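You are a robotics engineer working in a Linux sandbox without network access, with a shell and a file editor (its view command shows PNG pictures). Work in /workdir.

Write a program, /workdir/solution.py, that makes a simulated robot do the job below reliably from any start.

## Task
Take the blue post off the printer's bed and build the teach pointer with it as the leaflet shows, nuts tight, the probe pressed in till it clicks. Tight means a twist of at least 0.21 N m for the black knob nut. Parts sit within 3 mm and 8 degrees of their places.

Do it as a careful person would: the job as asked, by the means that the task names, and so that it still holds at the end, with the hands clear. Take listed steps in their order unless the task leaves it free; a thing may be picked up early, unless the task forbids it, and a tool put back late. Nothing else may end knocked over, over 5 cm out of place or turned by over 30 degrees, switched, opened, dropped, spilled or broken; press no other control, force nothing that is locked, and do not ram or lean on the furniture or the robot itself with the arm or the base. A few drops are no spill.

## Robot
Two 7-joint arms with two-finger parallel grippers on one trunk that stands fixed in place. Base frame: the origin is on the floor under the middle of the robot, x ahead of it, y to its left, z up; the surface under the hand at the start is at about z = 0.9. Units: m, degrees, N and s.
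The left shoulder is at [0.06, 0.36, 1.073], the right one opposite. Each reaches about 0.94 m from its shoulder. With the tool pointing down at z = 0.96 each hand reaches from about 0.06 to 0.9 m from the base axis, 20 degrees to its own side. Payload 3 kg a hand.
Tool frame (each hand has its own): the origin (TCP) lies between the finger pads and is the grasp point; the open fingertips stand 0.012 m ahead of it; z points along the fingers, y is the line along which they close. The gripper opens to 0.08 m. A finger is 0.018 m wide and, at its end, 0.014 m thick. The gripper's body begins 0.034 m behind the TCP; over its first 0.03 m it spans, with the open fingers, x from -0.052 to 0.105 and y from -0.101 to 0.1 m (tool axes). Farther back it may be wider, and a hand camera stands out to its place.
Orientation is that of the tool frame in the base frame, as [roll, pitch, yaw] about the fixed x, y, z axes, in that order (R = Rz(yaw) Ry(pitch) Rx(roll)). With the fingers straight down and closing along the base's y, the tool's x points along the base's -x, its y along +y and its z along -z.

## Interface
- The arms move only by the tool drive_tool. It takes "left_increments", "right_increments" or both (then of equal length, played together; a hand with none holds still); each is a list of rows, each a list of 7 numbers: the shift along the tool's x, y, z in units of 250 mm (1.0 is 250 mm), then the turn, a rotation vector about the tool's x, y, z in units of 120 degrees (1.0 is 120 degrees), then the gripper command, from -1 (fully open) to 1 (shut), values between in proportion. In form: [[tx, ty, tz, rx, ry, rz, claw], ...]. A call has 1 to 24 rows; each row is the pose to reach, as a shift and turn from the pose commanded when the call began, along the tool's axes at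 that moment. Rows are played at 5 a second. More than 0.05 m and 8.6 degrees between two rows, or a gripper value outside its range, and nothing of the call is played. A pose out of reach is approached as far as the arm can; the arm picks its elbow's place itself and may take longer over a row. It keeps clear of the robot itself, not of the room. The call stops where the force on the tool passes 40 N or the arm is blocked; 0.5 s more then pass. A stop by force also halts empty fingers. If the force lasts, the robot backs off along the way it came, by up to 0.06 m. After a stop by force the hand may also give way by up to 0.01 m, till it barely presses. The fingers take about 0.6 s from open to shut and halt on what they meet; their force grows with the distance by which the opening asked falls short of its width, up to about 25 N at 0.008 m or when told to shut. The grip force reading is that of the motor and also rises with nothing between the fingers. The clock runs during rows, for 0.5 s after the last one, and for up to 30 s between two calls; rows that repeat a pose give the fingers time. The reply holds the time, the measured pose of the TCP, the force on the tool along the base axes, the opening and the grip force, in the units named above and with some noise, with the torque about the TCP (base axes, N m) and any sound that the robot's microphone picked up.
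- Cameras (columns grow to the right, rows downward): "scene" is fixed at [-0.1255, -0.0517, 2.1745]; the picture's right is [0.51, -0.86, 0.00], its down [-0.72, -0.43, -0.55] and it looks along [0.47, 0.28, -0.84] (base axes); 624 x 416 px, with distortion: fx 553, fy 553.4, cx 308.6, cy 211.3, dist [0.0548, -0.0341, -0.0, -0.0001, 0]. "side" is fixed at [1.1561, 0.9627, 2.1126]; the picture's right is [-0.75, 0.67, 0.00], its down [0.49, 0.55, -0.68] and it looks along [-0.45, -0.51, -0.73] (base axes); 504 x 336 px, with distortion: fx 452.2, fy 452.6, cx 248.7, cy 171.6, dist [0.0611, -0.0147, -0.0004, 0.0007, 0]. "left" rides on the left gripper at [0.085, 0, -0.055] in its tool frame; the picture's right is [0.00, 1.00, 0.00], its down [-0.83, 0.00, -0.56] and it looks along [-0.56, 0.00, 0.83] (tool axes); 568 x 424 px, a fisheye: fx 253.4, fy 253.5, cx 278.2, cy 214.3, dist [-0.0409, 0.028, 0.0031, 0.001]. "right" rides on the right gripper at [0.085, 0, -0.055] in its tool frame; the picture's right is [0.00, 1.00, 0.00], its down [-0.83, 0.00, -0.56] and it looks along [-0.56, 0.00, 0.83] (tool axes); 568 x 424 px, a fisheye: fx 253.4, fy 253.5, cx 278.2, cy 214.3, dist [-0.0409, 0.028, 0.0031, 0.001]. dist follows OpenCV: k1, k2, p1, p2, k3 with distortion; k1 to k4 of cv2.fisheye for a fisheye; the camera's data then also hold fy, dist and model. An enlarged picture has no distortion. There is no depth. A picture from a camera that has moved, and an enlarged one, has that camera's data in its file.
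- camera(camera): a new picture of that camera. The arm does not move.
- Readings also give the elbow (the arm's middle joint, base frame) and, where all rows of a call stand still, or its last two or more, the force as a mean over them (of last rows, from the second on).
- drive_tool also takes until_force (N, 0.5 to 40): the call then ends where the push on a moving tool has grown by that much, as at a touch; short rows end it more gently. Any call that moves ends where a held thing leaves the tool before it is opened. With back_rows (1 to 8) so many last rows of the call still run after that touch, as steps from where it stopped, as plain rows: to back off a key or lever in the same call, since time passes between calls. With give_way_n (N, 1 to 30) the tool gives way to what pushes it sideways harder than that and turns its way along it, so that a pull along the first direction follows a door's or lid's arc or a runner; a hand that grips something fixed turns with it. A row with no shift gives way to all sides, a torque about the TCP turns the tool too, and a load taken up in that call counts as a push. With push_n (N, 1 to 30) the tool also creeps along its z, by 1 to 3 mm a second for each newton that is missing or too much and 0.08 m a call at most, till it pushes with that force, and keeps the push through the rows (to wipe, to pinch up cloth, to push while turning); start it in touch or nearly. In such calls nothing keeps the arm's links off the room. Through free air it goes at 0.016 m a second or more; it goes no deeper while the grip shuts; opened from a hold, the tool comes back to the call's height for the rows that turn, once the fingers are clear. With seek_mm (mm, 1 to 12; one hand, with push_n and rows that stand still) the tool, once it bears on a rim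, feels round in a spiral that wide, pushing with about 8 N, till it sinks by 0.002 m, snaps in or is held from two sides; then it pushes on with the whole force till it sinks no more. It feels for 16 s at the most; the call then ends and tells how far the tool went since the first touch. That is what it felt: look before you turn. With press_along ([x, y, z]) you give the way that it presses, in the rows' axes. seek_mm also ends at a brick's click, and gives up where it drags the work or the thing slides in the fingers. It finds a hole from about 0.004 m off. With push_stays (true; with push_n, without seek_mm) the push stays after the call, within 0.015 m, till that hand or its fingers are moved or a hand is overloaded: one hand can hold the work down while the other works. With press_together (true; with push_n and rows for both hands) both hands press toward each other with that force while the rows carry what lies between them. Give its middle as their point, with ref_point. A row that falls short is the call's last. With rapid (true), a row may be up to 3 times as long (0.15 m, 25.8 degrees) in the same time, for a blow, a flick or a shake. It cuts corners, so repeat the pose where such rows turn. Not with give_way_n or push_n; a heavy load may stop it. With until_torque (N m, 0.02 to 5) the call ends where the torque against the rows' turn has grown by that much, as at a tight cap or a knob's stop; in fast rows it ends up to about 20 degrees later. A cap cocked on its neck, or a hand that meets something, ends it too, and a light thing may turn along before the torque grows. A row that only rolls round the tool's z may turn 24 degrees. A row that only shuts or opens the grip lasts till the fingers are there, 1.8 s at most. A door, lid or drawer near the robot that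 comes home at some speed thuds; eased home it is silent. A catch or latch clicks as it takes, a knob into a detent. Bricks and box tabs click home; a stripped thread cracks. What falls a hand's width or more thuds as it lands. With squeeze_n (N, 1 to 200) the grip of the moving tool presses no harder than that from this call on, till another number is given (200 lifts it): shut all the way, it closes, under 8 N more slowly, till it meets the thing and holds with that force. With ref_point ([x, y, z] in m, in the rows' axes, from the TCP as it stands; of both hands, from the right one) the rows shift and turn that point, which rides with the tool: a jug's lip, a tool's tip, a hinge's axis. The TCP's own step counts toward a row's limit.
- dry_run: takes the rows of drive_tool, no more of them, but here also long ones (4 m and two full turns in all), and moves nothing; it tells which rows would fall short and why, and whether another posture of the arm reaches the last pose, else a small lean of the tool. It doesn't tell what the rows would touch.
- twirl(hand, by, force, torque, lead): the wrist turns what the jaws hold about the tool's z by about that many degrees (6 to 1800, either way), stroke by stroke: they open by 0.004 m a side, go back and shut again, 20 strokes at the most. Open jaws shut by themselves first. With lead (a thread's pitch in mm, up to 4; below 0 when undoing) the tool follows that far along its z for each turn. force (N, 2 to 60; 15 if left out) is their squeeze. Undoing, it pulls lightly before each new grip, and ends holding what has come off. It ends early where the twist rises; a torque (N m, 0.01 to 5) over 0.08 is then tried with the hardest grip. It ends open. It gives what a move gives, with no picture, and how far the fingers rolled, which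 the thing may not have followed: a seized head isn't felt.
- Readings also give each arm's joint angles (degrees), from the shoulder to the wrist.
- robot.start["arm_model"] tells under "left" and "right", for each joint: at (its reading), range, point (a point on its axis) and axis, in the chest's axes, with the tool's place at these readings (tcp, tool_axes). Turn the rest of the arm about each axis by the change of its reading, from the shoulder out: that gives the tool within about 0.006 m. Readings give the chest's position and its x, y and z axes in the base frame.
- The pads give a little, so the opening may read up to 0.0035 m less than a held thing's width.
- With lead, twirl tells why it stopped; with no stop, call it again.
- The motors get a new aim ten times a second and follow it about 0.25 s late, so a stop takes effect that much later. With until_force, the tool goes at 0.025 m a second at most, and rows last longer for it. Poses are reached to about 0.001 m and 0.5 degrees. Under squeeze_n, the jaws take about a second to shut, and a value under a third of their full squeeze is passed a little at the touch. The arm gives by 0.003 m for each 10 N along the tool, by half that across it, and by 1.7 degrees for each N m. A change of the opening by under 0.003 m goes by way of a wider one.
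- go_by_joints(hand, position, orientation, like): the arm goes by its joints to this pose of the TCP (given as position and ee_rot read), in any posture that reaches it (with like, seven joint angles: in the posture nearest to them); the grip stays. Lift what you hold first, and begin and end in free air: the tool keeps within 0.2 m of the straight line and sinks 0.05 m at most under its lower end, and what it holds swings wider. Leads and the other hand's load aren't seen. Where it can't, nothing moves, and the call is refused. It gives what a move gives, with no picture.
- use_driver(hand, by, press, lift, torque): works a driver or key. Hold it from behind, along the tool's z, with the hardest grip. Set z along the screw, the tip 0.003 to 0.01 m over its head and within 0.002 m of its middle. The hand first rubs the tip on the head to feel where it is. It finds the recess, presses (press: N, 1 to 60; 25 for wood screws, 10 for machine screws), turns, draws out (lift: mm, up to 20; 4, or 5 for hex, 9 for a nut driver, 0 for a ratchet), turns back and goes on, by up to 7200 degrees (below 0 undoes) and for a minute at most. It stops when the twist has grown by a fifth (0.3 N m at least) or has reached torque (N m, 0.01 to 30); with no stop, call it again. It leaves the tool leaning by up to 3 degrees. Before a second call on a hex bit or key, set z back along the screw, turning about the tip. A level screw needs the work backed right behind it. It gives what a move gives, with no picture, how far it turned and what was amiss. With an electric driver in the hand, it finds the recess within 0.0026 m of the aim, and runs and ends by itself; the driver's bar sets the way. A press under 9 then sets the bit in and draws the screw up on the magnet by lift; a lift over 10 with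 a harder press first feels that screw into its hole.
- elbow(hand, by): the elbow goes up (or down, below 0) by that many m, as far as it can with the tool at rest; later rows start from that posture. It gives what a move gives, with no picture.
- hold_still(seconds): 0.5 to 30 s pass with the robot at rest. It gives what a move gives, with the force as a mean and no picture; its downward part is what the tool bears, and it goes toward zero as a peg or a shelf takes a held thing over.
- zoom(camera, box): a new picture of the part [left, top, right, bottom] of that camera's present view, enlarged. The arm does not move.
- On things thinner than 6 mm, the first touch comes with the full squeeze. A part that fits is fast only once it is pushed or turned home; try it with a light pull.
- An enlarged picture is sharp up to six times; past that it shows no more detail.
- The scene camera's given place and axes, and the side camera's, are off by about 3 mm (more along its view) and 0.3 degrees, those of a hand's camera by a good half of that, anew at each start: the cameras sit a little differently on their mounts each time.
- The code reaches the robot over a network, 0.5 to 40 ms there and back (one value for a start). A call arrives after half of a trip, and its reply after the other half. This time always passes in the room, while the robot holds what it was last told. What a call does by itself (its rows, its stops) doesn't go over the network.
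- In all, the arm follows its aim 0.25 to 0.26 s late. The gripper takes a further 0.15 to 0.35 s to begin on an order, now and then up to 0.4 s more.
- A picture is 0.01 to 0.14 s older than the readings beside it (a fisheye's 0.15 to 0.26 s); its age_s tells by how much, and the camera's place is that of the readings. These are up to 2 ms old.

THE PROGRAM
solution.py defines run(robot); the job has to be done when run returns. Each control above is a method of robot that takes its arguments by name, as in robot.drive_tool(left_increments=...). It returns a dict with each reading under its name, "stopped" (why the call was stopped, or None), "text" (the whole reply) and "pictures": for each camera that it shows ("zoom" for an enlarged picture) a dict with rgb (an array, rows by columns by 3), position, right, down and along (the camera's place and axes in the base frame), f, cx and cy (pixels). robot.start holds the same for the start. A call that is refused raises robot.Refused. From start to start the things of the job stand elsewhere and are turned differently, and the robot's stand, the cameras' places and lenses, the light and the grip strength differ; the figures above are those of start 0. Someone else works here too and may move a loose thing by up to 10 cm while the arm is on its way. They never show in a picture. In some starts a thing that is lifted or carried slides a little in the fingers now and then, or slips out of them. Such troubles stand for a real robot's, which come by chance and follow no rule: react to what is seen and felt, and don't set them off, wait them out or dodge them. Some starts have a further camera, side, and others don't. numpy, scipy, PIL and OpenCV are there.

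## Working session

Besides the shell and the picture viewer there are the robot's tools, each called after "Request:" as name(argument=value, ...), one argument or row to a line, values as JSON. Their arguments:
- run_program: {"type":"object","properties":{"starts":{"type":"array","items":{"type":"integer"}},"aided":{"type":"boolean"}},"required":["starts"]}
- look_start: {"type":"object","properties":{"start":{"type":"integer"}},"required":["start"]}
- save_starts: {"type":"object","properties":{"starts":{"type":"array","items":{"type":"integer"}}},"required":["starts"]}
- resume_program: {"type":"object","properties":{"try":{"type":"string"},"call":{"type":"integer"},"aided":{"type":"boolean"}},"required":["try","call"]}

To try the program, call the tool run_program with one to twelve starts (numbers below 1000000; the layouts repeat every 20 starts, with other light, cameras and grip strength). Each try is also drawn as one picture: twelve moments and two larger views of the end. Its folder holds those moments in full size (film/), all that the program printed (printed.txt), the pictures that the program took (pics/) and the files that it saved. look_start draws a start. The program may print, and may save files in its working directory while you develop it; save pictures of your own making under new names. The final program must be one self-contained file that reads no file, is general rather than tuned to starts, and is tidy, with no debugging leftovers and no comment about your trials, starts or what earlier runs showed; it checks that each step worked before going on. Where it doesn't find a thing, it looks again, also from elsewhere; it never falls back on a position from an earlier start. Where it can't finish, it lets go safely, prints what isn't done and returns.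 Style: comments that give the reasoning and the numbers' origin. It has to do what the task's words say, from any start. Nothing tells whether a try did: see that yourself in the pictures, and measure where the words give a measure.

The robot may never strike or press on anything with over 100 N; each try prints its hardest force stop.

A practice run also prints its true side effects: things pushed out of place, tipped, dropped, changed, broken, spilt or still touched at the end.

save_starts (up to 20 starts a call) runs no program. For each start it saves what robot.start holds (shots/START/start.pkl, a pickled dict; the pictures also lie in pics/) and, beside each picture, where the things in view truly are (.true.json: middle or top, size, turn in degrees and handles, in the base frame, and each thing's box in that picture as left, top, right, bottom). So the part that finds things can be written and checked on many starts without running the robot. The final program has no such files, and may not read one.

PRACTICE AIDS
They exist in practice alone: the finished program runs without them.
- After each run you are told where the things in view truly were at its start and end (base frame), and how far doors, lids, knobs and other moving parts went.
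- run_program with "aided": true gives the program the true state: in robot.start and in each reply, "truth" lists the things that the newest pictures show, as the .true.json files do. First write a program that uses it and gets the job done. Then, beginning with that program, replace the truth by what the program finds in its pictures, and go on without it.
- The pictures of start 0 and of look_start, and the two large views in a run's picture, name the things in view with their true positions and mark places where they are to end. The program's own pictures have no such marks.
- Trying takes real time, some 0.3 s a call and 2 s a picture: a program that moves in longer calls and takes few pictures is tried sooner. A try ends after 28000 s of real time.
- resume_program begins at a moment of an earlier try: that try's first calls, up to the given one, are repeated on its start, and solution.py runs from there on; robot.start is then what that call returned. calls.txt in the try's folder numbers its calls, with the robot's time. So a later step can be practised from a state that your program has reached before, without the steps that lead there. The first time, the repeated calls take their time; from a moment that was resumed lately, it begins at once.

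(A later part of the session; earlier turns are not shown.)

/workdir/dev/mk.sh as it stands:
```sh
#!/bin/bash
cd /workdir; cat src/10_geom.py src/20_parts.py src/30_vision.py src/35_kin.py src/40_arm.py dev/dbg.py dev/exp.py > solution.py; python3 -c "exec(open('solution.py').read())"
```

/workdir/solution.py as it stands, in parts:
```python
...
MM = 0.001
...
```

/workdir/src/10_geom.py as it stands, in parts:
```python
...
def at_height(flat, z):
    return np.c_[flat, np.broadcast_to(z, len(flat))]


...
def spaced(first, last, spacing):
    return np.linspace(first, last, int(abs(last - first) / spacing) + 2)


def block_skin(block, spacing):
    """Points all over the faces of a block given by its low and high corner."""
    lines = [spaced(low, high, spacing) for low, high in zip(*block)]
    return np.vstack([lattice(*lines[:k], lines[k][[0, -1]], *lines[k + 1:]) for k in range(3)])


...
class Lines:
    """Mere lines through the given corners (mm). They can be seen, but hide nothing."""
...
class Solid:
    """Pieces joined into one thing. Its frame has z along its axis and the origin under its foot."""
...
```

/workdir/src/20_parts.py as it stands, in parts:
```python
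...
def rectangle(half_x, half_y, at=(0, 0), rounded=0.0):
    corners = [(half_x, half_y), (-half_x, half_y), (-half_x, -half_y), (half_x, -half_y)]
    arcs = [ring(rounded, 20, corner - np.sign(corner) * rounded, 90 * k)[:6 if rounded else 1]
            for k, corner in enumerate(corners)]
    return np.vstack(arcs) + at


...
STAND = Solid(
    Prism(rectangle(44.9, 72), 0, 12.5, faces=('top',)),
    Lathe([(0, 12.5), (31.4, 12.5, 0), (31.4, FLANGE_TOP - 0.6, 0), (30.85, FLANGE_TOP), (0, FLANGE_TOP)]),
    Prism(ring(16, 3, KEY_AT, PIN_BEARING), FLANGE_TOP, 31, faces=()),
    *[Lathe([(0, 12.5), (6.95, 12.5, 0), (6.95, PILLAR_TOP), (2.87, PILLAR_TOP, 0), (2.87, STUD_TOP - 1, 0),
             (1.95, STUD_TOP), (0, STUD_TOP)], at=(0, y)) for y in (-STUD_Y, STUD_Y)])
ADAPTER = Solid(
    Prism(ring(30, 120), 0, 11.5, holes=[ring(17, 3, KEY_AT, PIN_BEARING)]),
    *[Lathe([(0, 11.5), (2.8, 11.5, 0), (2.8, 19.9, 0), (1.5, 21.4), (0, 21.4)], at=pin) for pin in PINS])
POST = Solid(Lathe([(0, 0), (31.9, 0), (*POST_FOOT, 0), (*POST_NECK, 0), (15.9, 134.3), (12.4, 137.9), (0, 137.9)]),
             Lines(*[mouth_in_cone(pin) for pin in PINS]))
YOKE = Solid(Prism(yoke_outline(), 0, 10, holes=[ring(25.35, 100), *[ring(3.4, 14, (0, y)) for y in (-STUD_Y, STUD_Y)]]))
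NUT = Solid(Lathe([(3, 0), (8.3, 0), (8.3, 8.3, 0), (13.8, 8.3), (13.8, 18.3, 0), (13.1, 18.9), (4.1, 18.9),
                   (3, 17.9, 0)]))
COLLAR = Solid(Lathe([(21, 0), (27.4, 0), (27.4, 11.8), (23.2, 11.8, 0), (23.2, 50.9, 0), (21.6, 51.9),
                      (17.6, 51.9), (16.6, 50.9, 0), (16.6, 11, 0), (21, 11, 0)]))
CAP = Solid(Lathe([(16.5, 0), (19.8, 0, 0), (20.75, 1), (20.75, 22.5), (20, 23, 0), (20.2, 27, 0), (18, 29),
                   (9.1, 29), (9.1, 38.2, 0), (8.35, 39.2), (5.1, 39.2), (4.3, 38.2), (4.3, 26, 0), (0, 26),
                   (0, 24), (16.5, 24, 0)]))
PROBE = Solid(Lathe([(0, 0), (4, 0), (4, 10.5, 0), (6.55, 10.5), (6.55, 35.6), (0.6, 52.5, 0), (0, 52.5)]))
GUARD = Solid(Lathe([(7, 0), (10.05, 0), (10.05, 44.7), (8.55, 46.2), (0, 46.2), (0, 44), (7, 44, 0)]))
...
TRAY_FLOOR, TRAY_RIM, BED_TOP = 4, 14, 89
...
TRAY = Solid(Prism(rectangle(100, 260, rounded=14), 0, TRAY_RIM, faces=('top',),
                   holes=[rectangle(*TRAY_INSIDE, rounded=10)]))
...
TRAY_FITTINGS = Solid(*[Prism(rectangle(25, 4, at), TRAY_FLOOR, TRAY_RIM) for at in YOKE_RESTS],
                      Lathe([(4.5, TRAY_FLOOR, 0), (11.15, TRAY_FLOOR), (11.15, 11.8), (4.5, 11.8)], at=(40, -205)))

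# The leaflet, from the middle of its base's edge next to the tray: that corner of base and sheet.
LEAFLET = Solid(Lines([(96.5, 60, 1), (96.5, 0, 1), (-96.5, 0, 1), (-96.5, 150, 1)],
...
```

View /tmp/m.png

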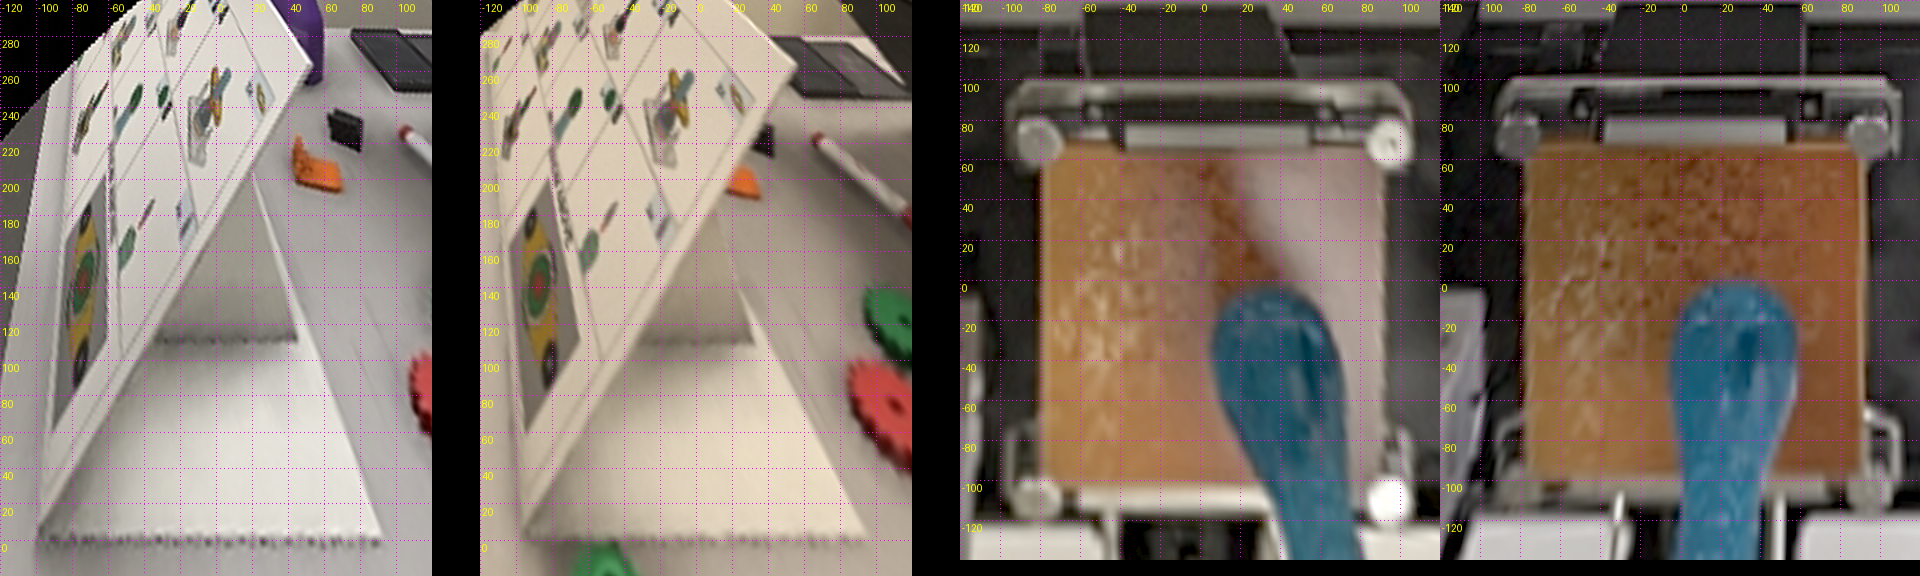

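```bash
cd /workdir && python3 - <<'E'
s=open('src/20_parts.py').read()
s=s[:s.index("# The leaflet, from the middle")]+'''# The leaflet's easel, from the middle of its edge next to the tray: the lines of that end, and a wedge round it.
EASEL = np.array([(96.5, 0, 1), (-96.5, 0, 1), (56, 0, 264)])
LEAFLET = Solid(Lines(EASEL, *[[corner, corner + (0, length, 0)] for corner, length in zip(EASEL, (60, 150, 150))],
                      spacing=4 * MM))
LEAFLET_SKIN = np.vstack([Lines(EASEL[[0, 1, 2, 0]] + (0, y, 0), spacing=5 * MM).skin for y in spaced(0, 420, 12)])

# The printer, from under the middle of its bed: the copper plate, and blocks that the arms keep out of.
BED = Solid(Lines(at_height(rectangle(84, 85)[[0, 1, 2, 3, 0]], BED_TOP), spacing=3 * MM))
PRINTER_BLOCKS = np.array([
    [(-107, -310, 0), (120, -133, 410)], [(-100, 167, 0), (120, 220, 410)],      # its two sides
    [(-100, -133, 365), (120, 167, 410)], [(-107, -133, 0), (-60, 167, 55)],     # top and base
    [(-122, -105, 0), (105, 105, 92)],                                           # the bed's carrier
    [(-12, -115, 272), (15, 107, 365)], [(15, -115, 250), (120, 107, 365)],      # cable chain and head
    [(20, 95, 0), (120, 167, 365)], [(20, -133, 0), (120, -105, 365)],           # the two lead screws
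    [(-125, 250, 0), (0, 615, 260)]]) * MM                                       # the laptop beside it
PRINTER_SKIN = np.vstack([block_skin(block, 12 * MM) for block in PRINTER_BLOCKS])
'''
open('src/20_parts.py','w').write(s)
E
python3 /tmp/t1.py; python3 -c "
exec(open('dev/off.py').read())
print([len(x.skin) for x in (STAND,ADAPTER,POST,YOKE,NUT,COLLAR,CAP,PROBE,GUARD,TRAY,TRAY_FITTINGS)],len(LEAFLET_SKIN),len(PRINTER_SKIN))"
```

```text
[[ 86.2   -0.64 -57.32   1.  ]
 [ 87.43   1.69 -56.75   1.  ]
 [ 86.8    2.75 -54.61   1.  ]
 [ 85.23   1.8  -56.22   1.  ]] [ 86.07   0.53 -55.81   1.  ] [1.42 1.03 1.59 0.01] [ 82.67  -1.19 -59.05   0.98] [ 89.34   3.54 -52.07   1.  ]
0 tray 0.64 [-13.34   4.29] -0.39 0.8 stand 0.88 [ 0.65 -0.63] -0.05 leaf 0.8 [ -0.3  493.89] 0.64 bed 0.88 [ 99.03 242.19] -0.54 1.4
1 tray 0.55 [-12.55  -0.23] 0.97 0.8 stand 0.92 [-1.93 -0.59] 0.09 leaf 0.86 [-22.31 534.78] 0.25 bed 0.83 [ 96.21 244.09] 0.3 1.4
4 tray 0.63 [-17.63  -0.13] 0.04 0.7 stand 0.85 [-2.19 -1.23] 0.04 leaf 0.96 [-10.64 532.77] -2.85 bed 0.59 [ 86.02 223.92] -2.55 1.4
11 tray 0.55 [-16.6    0.13] -0.11 0.7 stand 0.89 [-1.95 -0.79] 0.14 leaf 0.97 [ -2.36 536.87] 0.57 bed 0.71 [ 96.85 243.28] 0.01 1.3
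[6150, 1227, 2960, 1540, 476, 2288, 1612, 372, 752, 6470, 732] 5587 15742
```

View /tmp/m.png

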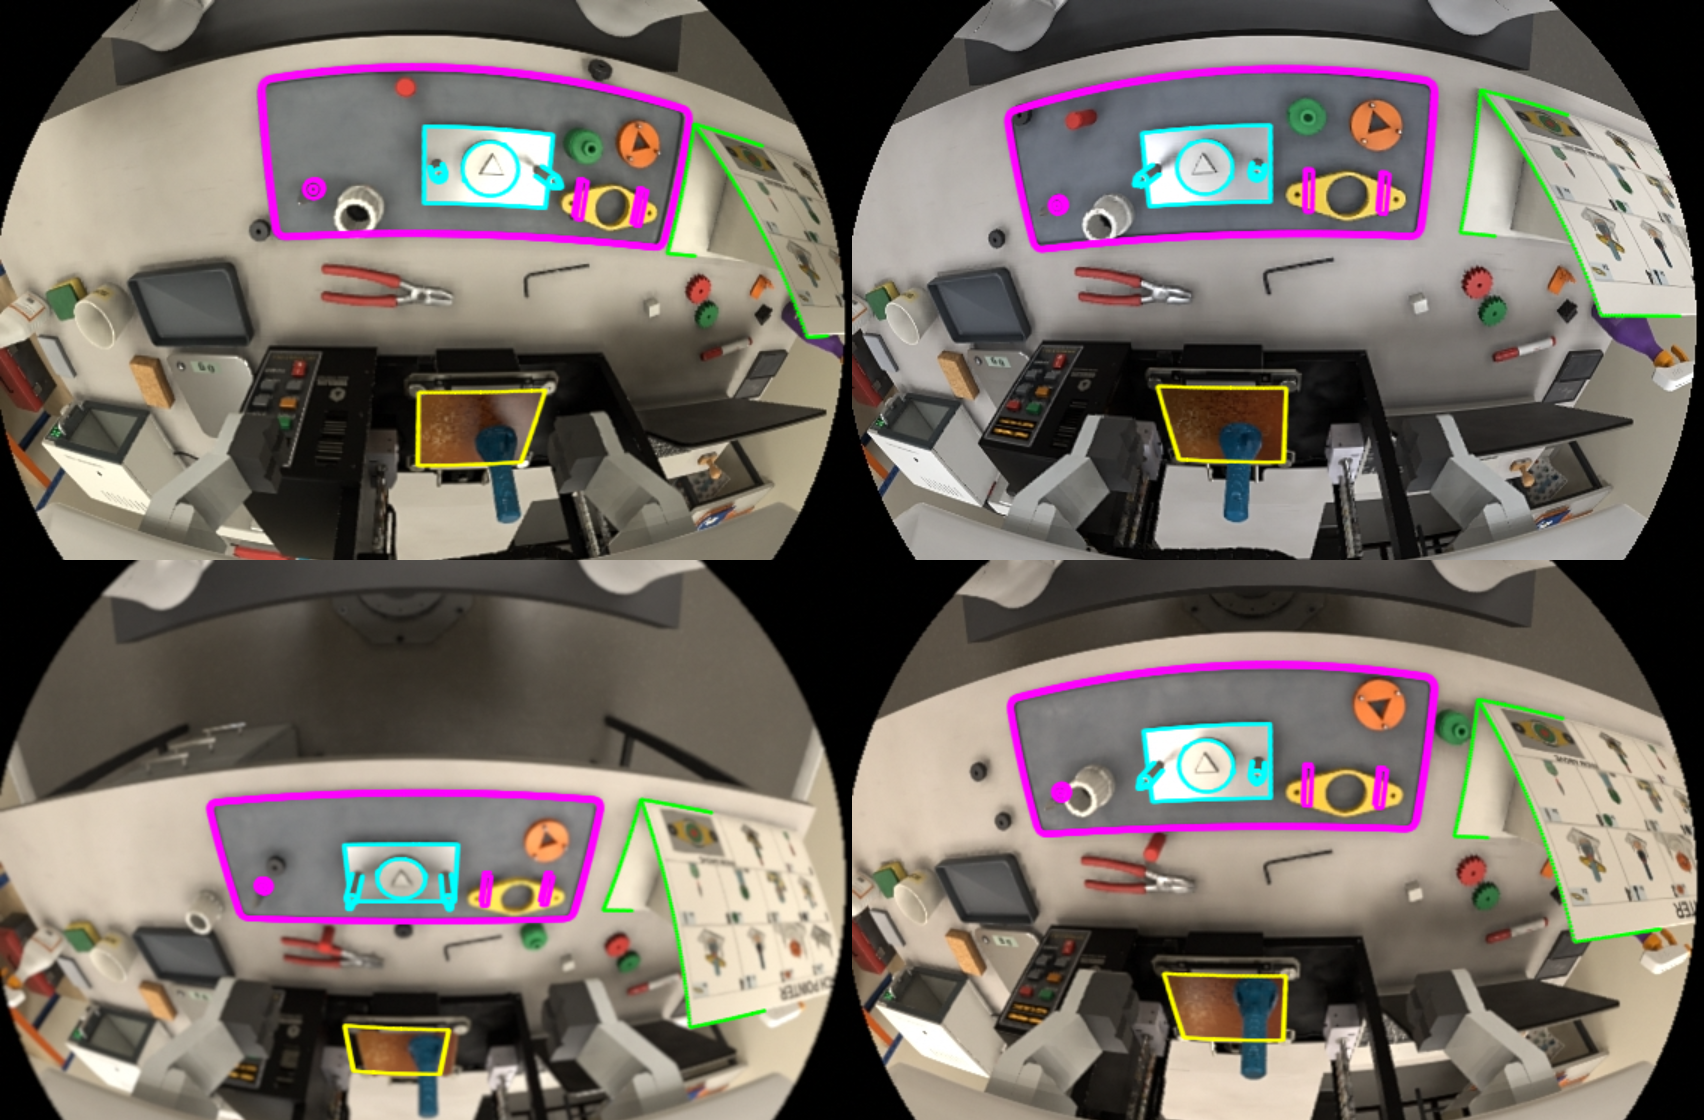

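```bash
cd /workdir && for r in 016 017 019 023 024; do echo "=== $r"; sed -n '/^def inhand/,$p' runs/${r}_start4/solution.py | tail -n +5 | cut -c1-220; cut -c1-230 runs/${r}_start4/printed.txt | head -14; done | head -170
```

```text
=== 016
def nutt(robot):
    t=[t for t in robot.camera(camera='right')['truth'] if 'nut' in t['name'] and t['centre'][2]>.95]
    for x in t: print('   NUT',{k:v for k,v in x.items() if k not in('name','size')})
def about(P,c,deg,dz=0): 
    R=turn('z',deg); return Pose(c+R@(P.p-c)+dz*UP,R@P.R)
def run(robot):
    L,R=resume4(robot)
    c=R.aim.p*[1,1,0]
    G=R.aim
    R.play([about(G,c,-a,-.001) for a in np.linspace(0,40,7)[1:]],until_torque=.15); rep(R,'first'); nutt(robot)
    R.set_opening(.038); nutt(robot)
    for k in range(4):
        G=G.raised(-.0002)
        R.play([about(G,c,a) for a in np.linspace(-40,40,11)[1:]])
        R.set_opening(0); rep(R,'shut'); S=R.aim
        R.play([about(S,c,-a,-a/360*.001) for a in np.linspace(0,80,11)[1:]]+[about(S,c,-80,-80/360*.001)]*2,until_torque=.15); rep(R,'turned'); nutt(robot)
        R.set_opening(.038)
    R.wait(); show(R.zoom(R.pose.p,.03),'on')
r first t=314.6 [ 550.3  -28.4 1006.6] F [-2.4 -2.  -3.4] T [-0.01, 0.02, -0.01] w 0.027 22.1 [ 17   4  16 131  12  24 -27] 
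   NUT {'centre': [0.55, -0.029, 0.998], 'yaw': 27.0, 'tilt': 0, 'foot_top_z': [0.988, 1.007]}
   NUT {'centre': [0.55, -0.029, 0.998], 'yaw': 27.0, 'tilt': 0, 'foot_top_z': [0.988, 1.007]}
r shut t=319.7 [ 549.8  -28.3 1006.5] F [-2.7 -2.5  0.2] T [-0.03, 0.02, 0.01] w 0.0266 21.7 [   8   15   22  111   19   61 -110] 
r turned t=323.4 [ 550.6  -28.3 1006.3] F [-1.1 -0.5 -2.8] T [0.06, -0.04, -0.01] w 0.0266 22.5 [ 17   4  17 131  12  24 -27] 
   NUT {'centre': [0.55, -0.029, 0.997], 'yaw': -53.0, 'tilt': 0, 'foot_top_z': [0.988, 1.007]}
r shut t=329.0 [ 550.1  -28.7 1006.4] F [-2.1 -0.2  0.3] T [0.0, 0.04, -0.03] w 0.0269 22.0 [   8   15   22  110   19   62 -111] 
r turned t=332.7 [ 550.3  -28.6 1006.3] F [ 1.2 -1.9  0.5] T [-0.09, 0.0, 0.0] w 0.0269 21.8 [ 17   4  17 131  12  24 -26] 
   NUT {'centre': [0.55, -0.029, 0.997], 'yaw': -133.0, 'tilt': 0, 'foot_top_z': [0.988, 1.007]}
r shut t=338.7 [ 550.   -28.8 1006.2] F [-1.6 -1.2  0.2] T [0.0, -0.02, 0.03] w 0.0272 21.4 [   8   15   22  111   19   61 -110] 
r turned t=341.6 [ 550.6  -28.6 1006.3] F [ 1.3 -1.3 -0.6] T [0.01, 0.03, -0.04] w 0.0273 22.0 [ 16   5  17 131  12  24 -27] 
   NUT {'centre': [0.55, -0.029, 0.997], 'yaw': 148.0, 'tilt': 0, 'foot_top_z': [0.987, 1.006]}
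r shut t=346.6 [ 550.6  -29.1 1006.6] F [-1.9 -1.3  0.2] T [-0.02, 0.05, 0.02] w 0.0275 22.1 [   7   15   22  111   18   61 -110] 
r turned t=349.6 [ 549.9  -29.  1006.4] F [ 0.4 -0.3 -0.1] T [-0.01, 0.0, -0.06] w 0.0275 21.9 [ 16   4  18 131  13  24 -27] 
=== 017
def nutt(robot):
    t=[t for t in robot.camera(camera='right')['truth'] if ('nut' in t['name'] and t['centre'][2]>.95) or t['name']=='flange stand']
    print('   ',[(x['centre'],x['yaw'],x['foot_top_z'][0]) for x in t])
def about(P,c,deg,dz=0): 
    R=turn('z',deg); return Pose(c+R@(P.p-c)+dz*UP,R@P.R)
def run(robot):
    L,R=resume4(robot)
    c=R.aim.p*[1,1,0]
    G=tool_pose(R.aim.p,90,20); a0=R.yaw_of(R.aim)-90
    for k in range(26):
        G=G.raised(-.00028)
        R.play([about(G,c,a) for a in np.linspace(R.yaw_of(R.aim)-90,50,7)[1:]]+[about(G,c,50)],rapid=True)
        R.set_opening(0); S=R.aim; f0=R.force
        st=R.play([about(S,c,-a,-a/360*.001) for a in np.linspace(0,100,14)[1:]],until_torque=.12)
        if st or k%6==0: rep(R,f'turned {k} {R.yaw_of(R.pose):.1f}'); nutt(robot)
        if st: break
        R.set_opening(.036)
    R.set_opening(.036); R.play([about(G,c,a) for a in np.linspace(R.yaw_of(R.aim)-90,30,12)[1:]]); R.set_opening(0); S=R.aim
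    for a in np.arange(0,60,3):
        R.play([about(S,c,-a)]*4); T=np.array(R.reading('torque')); print(a,round(R.yaw_of(R.pose),1),T,R.force,R.reply['stopped'],[k for k in R.reply if 'sound' in k])
        if T[2]>.33: break
    nutt(robot); print(R.reply['text'])
r turned 0 39.9 t=359.5 [ 550.2  -28.9 1006.5] F [ 1.2 -3.1  1.5] T [-0.01, 0.02, 0.01] w 0.0271 22.1 [ 18   5  16 130   2  26  -8] 
    [([0.55, -0.029, 0.996], -33.0, 0.987), ([0.55, 0.029, 0.946], -89.0, 0.904)]
r turned 6 39.8 t=405.3 [ 550.7  -28.3 1003.8] F [ 2.1 -1.1  2.1] T [-0.04, 0.0, -0.03] w 0.0272 22.1 [ 10   5  24 130   0  25  -6] 
    [([0.55, -0.029, 0.995], 85.0, 0.985), ([0.55, 0.029, 0.946], -89.0, 0.904)]
r turned 12 39.9 t=452.3 [ 551.3  -29.  1002.1] F [ 1.8 -0.9  1.4] T [0.18, 0.02, -0.06] w 0.0269 21.8 [  1   6  32 130  -2  25  -5] 
    [([0.55, -0.03, 0.993], -164.0, 0.984), ([0.55, 0.028, 0.946], -90.0, 0.904)]
r turned 18 129.7 t=498.7 [ 550.   -29.8 1000.6] F [-1.3 -1.4  0.2] T [0.04, -0.07, 0.0] w 0.0271 22.0 [ -20   21   53  112    3   58 -100] stopped in row 2 (right hand): the torque grew by the amount asked; the commanded pose is 
    [([0.551, -0.031, 0.992], 30.0, 0.982), ([0.551, 0.027, 0.946], -90.0, 0.904)]
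0 120.1 [ 0.03 -0.05 -0.04] [ 1.4  0.9 -0.6] None []
3 117.4 [ 0.   -0.03  0.14] [2.9 3.2 0. ] None []
6 114.1 [0.03 0.04 0.06] [2.8 3.7 1.4] None []
9 111.1 [0.06 0.03 0.  ] [2. 1. 0.] None []
12 108.1 [ 0.06 -0.12  0.07] [2.8 2.9 1. ] None []
15 105.2 [ 0.11 -0.04  0.07] [1.3 0.5 2.5] None []
=== 019
def nutt(robot):
    t=[t for t in robot.camera(camera='right')['truth'] if ('nut' in t['name'] and t['centre'][2]>.95) or t['name']=='flange stand']
    print('   ',[(x['centre'],x['yaw'],x['foot_top_z'][0]) for x in t], t[0] if not COUNT[0] else ''); COUNT[0]+=1
def run(robot):
    L,R=resume4(robot)
    c=np.array([.5507,-.0308,0])
    R.move(R.aim.shifted(np.array([0,-.03,.06]))); R.move(R.aim.raised(.07))
    G=tool_pose([c[0],c[1],.998],-45,0)
    R.move(G.raised(.13)); R.move(G.raised(.02),pace=.012,until_force=5); R.steer(np.zeros(3),G.p+.004*UP,until_force=5); R.steer(np.zeros(3),G.p,until_force=5); rep(R,'at')
    nutt(robot)
    for k in range(4):
        r=R.note(robot.twirl(hand='right',by=20,torque=.3,lead=1,force=25)); rep(R,f'tw {R.yaw_of(R.pose):.1f}'); nutt(robot)
        R.aim=R.pose; R.claw=1-2*.036/.08; R.move(G)
r at t=518.4 [550.9 -31.1 998.6] F [ 0.4 -0.4 -0.2] T [-0.01, -0.03, -0.01] w 0.036 0.2 [-15  18  52 114 -18  56  91] 
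    [([0.551, -0.031, 0.992], 30.0, 0.982), ([0.551, 0.027, 0.946], -90.0, 0.904)] {'name': 'black knob nut', 'centre': [0.551, -0.031, 0.992], 'size': [0.028, 0.027, 0.019], 'yaw': 30.0, 'tilt': 0, 'foot_top_z': [0.982, 1.001]}
r tw -52.2 t=531.6 [ 552.5  -33.  1002.4] F [ 0.   0.3 -0.1] T [0.02, 0.0, -0.03] w 0.0417 0.0 [ -4  14  39 115 -11  54  93] fingers rolled: 20.0 | strokes: 1
    [([0.551, -0.031, 0.992], 27.0, 0.982), ([0.551, 0.027, 0.946], -90.0, 0.904)] 
r tw -51.6 t=546.2 [ 553.1  -33.4 1001.4] F [-0.4  0.1  0.9] T [-0.04, -0.01, 0.02] w 0.0431 0.0 [  4  13  30 115  -8  54  91] fingers rolled: 20.0 | strokes: 1
    [([0.551, -0.031, 0.992], 27.0, 0.982), ([0.551, 0.027, 0.946], -90.0, 0.904)] 
r tw -52.4 t=560.1 [ 553.6  -33.8 1001.1] F [-0.4 -0.3  0.4] T [-0.01, -0.02, 0.01] w 0.0421 0.0 [ 10  12  25 115  -6  54  90] fingers rolled: 20.0 | strokes: 1
    [([0.552, -0.031, 0.992], 26.0, 0.982), ([0.551, 0.027, 0.946], -90.0, 0.904)] 
r tw -57.6 t=573.9 [550.2 -30.  997.8] F [-0.6  0.5 -0.2] T [-0.01, 0.0, 0.02] w 0.0423 0.1 [ 11  13  24 115  -6  54  96] fingers rolled: 2.0 | strokes: 2 | stopped: the twist at the wrist rose to the torque asked for
    [([0.551, -0.031, 0.992], 23.0, 0.982), ([0.551, 0.027, 0.946], -90.0, 0.904)] 
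=== 023
def measure(arm,solid,guess,yaw,others=(),unsure=spread(3,3,.3,0,0),el=(50,60)):
    vs=[]
    for dy,e in zip((-25,25),el):
        arm.move(arm.viewpoint(guess(solid.middle),.24,yaw+dy,e)); arm.wait(); vs.append(arm.zoom(guess(solid.corners)))
    p,q=fit(vs,solid,guess,unsure,reach=3*MM,others=others); print('meas',ps(p),round(q,2))
    for v in vs: show(v,'m',[(solid,p)],others)
    return p
def run(robot):
    L,R=resume4(robot)
    R.move(R.aim.raised(.07),tool_pose([.4,-.4,1.25],0))
    post=upright([.5525,.0266,.9422])
    cap=upright([.665,.231,.9])
    L.move(tool_pose([.62,.18,1.3],50)); L.move(tool_pose([.665,.2,1.05],50)); L.wait()
    v=L.zoom(cap(CAP.corners)); cap,q=fit([v],CAP,cap,spread(3,3,.3),reach=3*MM); print(ps(cap),q); show(v,'cap',[(CAP,cap)])
    L.set_opening(.06)
    G=tool_pose(cap([0,0,.0145]),50); to(L,G); L.set_opening(0); rep(L,'grip')
    held=L.pose.inv()*cap
    L.move(L.aim.raised(.23)); held=inhand(L,CAP,held,spread(2,2,2,2,0))
    top=post([0,0,POST.height])
    L.move(tool_pose(top+[0,0,.05],50))
    lower(L,held,upright(top-[0,0,.004]),.004,tag='cap entered')
    tip=held.p
    for h in [.012,.016,.020,.024,.028]:
        st=L.steer(tip,top-h*UP,until_force=8); print(h,(L.pose(tip)-top)*1000,L.force,st)
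        if st: break
    rep(L,'cap'); tall(robot,'left','nose cap')
    L.set_opening(.06); rep(L,'let go'); L.move(L.aim.raised(.1)); tall(robot,'left','nose cap','flange stand')
    L.move(tool_pose([.55,.18,1.3],0),tool_pose([.35,.45,1.3],-30))
    cup=upright([.5808,-.1743,.904])
    R.move(tool_pose([.55,-.2,1.2],30))
    pr=measure(R,PROBE,cup,0,others=[(PROBE_CUP,cup)])
    tall(robot,'right','steel probe')
    R.set_opening(.03)
    G=tool_pose(pr([0,0,.027]),0); to(R,G); R.set_opening(0); rep(R,'grip')
    held=R.pose.inv()*pr
    R.move(R.aim.raised(.02),pace=.004); rep(R,'lift'); R.move(R.aim.raised(.2)); held=inhand(R,PROBE,held,spread(2,2,2,2,0))
    print('HELD',repr(held.p*1000),repr(held.R))
[665.36 231.64 899.95] yaw 0.00 tilt 0.00 0.8786885245901639
l grip t=676.9 [665.2 231.  923.5] F [-0.9  0.1  2.3] T [-0.04, 0.02, -0.03] w 0.0397 22.0 [-12  24  25 111 -14  48  71] 
held change [ 0.3  -0.23  1.28  0.39 -0.38  0.  ] 0.82 [ 667.06  231.82 1126.43] yaw 0.50 tilt 0.54
  e [ 0.16  1.52 14.03]  e [-0.64 -0.68  9.03]  e [ 0.46 -1.08  6.53]  f [-0.34  0.42  7.53]  f [-0.04  0.32  6.53]  f [-0.34  0.42  7.93]  f [ 0.56 -0.18  6.83]
  d [-0.04  0.32  3.33] [-0.1  0.5 -0.2]  d [-1.04 -0.78 -0.47] [ 0.3  0.2 -0.6]  d [-0.04  1.32 -5.37] [ 0.  -0.8  0. ]
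l cap entered t=695.7 [ 552.    27.5 1093. ] F [ 0.  -0.8  0. ] T [0.01, -0.01, 0.03] w 0.0397 22.2 [  2   8  34 106  -5  67  87] 
0.012 [  0.36  -1.28 -12.37] [-0.3  1.3  0.6] None
0.016 [  0.16   1.22 -15.37] [-0.2 -0.4 -0.4] None
0.02 [  0.46  -1.48 -20.17] [ 0.8  0.2 -0.2] None
0.024 [ -0.31   0.39 -22.87] [ 0.  -0.9  3.8] None
0.028 [ -0.04  -0.08 -22.87] [ 0.2 -0.1  0.1] stopped in row 3 (left hand): the force on the tool changed by as much as was asked; the commanded pose now lies on the row's line, as far along as the tool got
l cap t=701.2 [ 552.    26.1 1079.5] F [ 0.2 -0.1  0.1] T [-0.02, 0.0, -0.04] w 0.0397 22.4 [  2   9  34 108  -6  65  88] stopped in row 3 (left hand): the force on the tool changed by as much as was asked; the commanded pose now 
   TRUE nose cap [0.552, 0.026, 1.075] -56.0 0 [1.056, 1.095]
l let go t=702.6 [ 552.    26.1 1079.4] F [ 1.1 -0.1 -0.3] T [-0.02, -0.01, 0.01] w 0.0597 0.1 [  2   9  34 108  -6  65  88] 
=== 024
def measure(arm,solid,guess,yaw,others=(),unsure=spread(3,3,.3,0,0),el=(50,60)):
    vs=[]
    for dy,e in zip((-25,25),el):
        arm.move(arm.viewpoint(guess(solid.middle),.24,yaw+dy,e)); arm.wait(); vs.append(arm.zoom(guess(solid.corners)))
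    p,q=fit(vs,solid,guess,unsure,reach=3*MM,others=others); print('meas',ps(p),round(q,2))
    for v in vs: show(v,'m',[(solid,p)],others)
    return p
def run(robot):
    L,R=resume4(robot)
    held=Pose([-.0001,.0002,.0268],FINGERS_DOWN)
    top=np.array([.5523,.0263,1.0952])
    R.move(tool_pose(top+[0,0,.045],0)); R.wait()
    v=R.zoom(np.array([top,top+[0,0,.05]]),.015); show(v,'pre',[(CAP,upright(top-[0,0,.0392])),(PROBE,R.pose*held)])
    tip=held.p
    R.steer(tip,top+.003*UP); print((R.pose(tip)-top)*1000)
    st=R.play([R.aim.raised(-.002*k) for k in range(1,12)],until_force=4); print((R.pose(tip)-top)*1000); rep(R,'touch'); tall(robot,'right','steel probe')
    for k in range(10):
        R.play([R.aim.raised(-.001)]*2); print((R.pose(tip)-top)*1000,end=''); rep(R,'push')
        if k%3==2: tall(robot,'right','steel probe')
    tall(robot,'right','steel probe','flange stand')
    v=R.zoom(np.array([top,top+[0,0,.05]]),.015); show(v,'post')
[0.7 0.1 0.4]
[  1.    0.4 -14.6]
```

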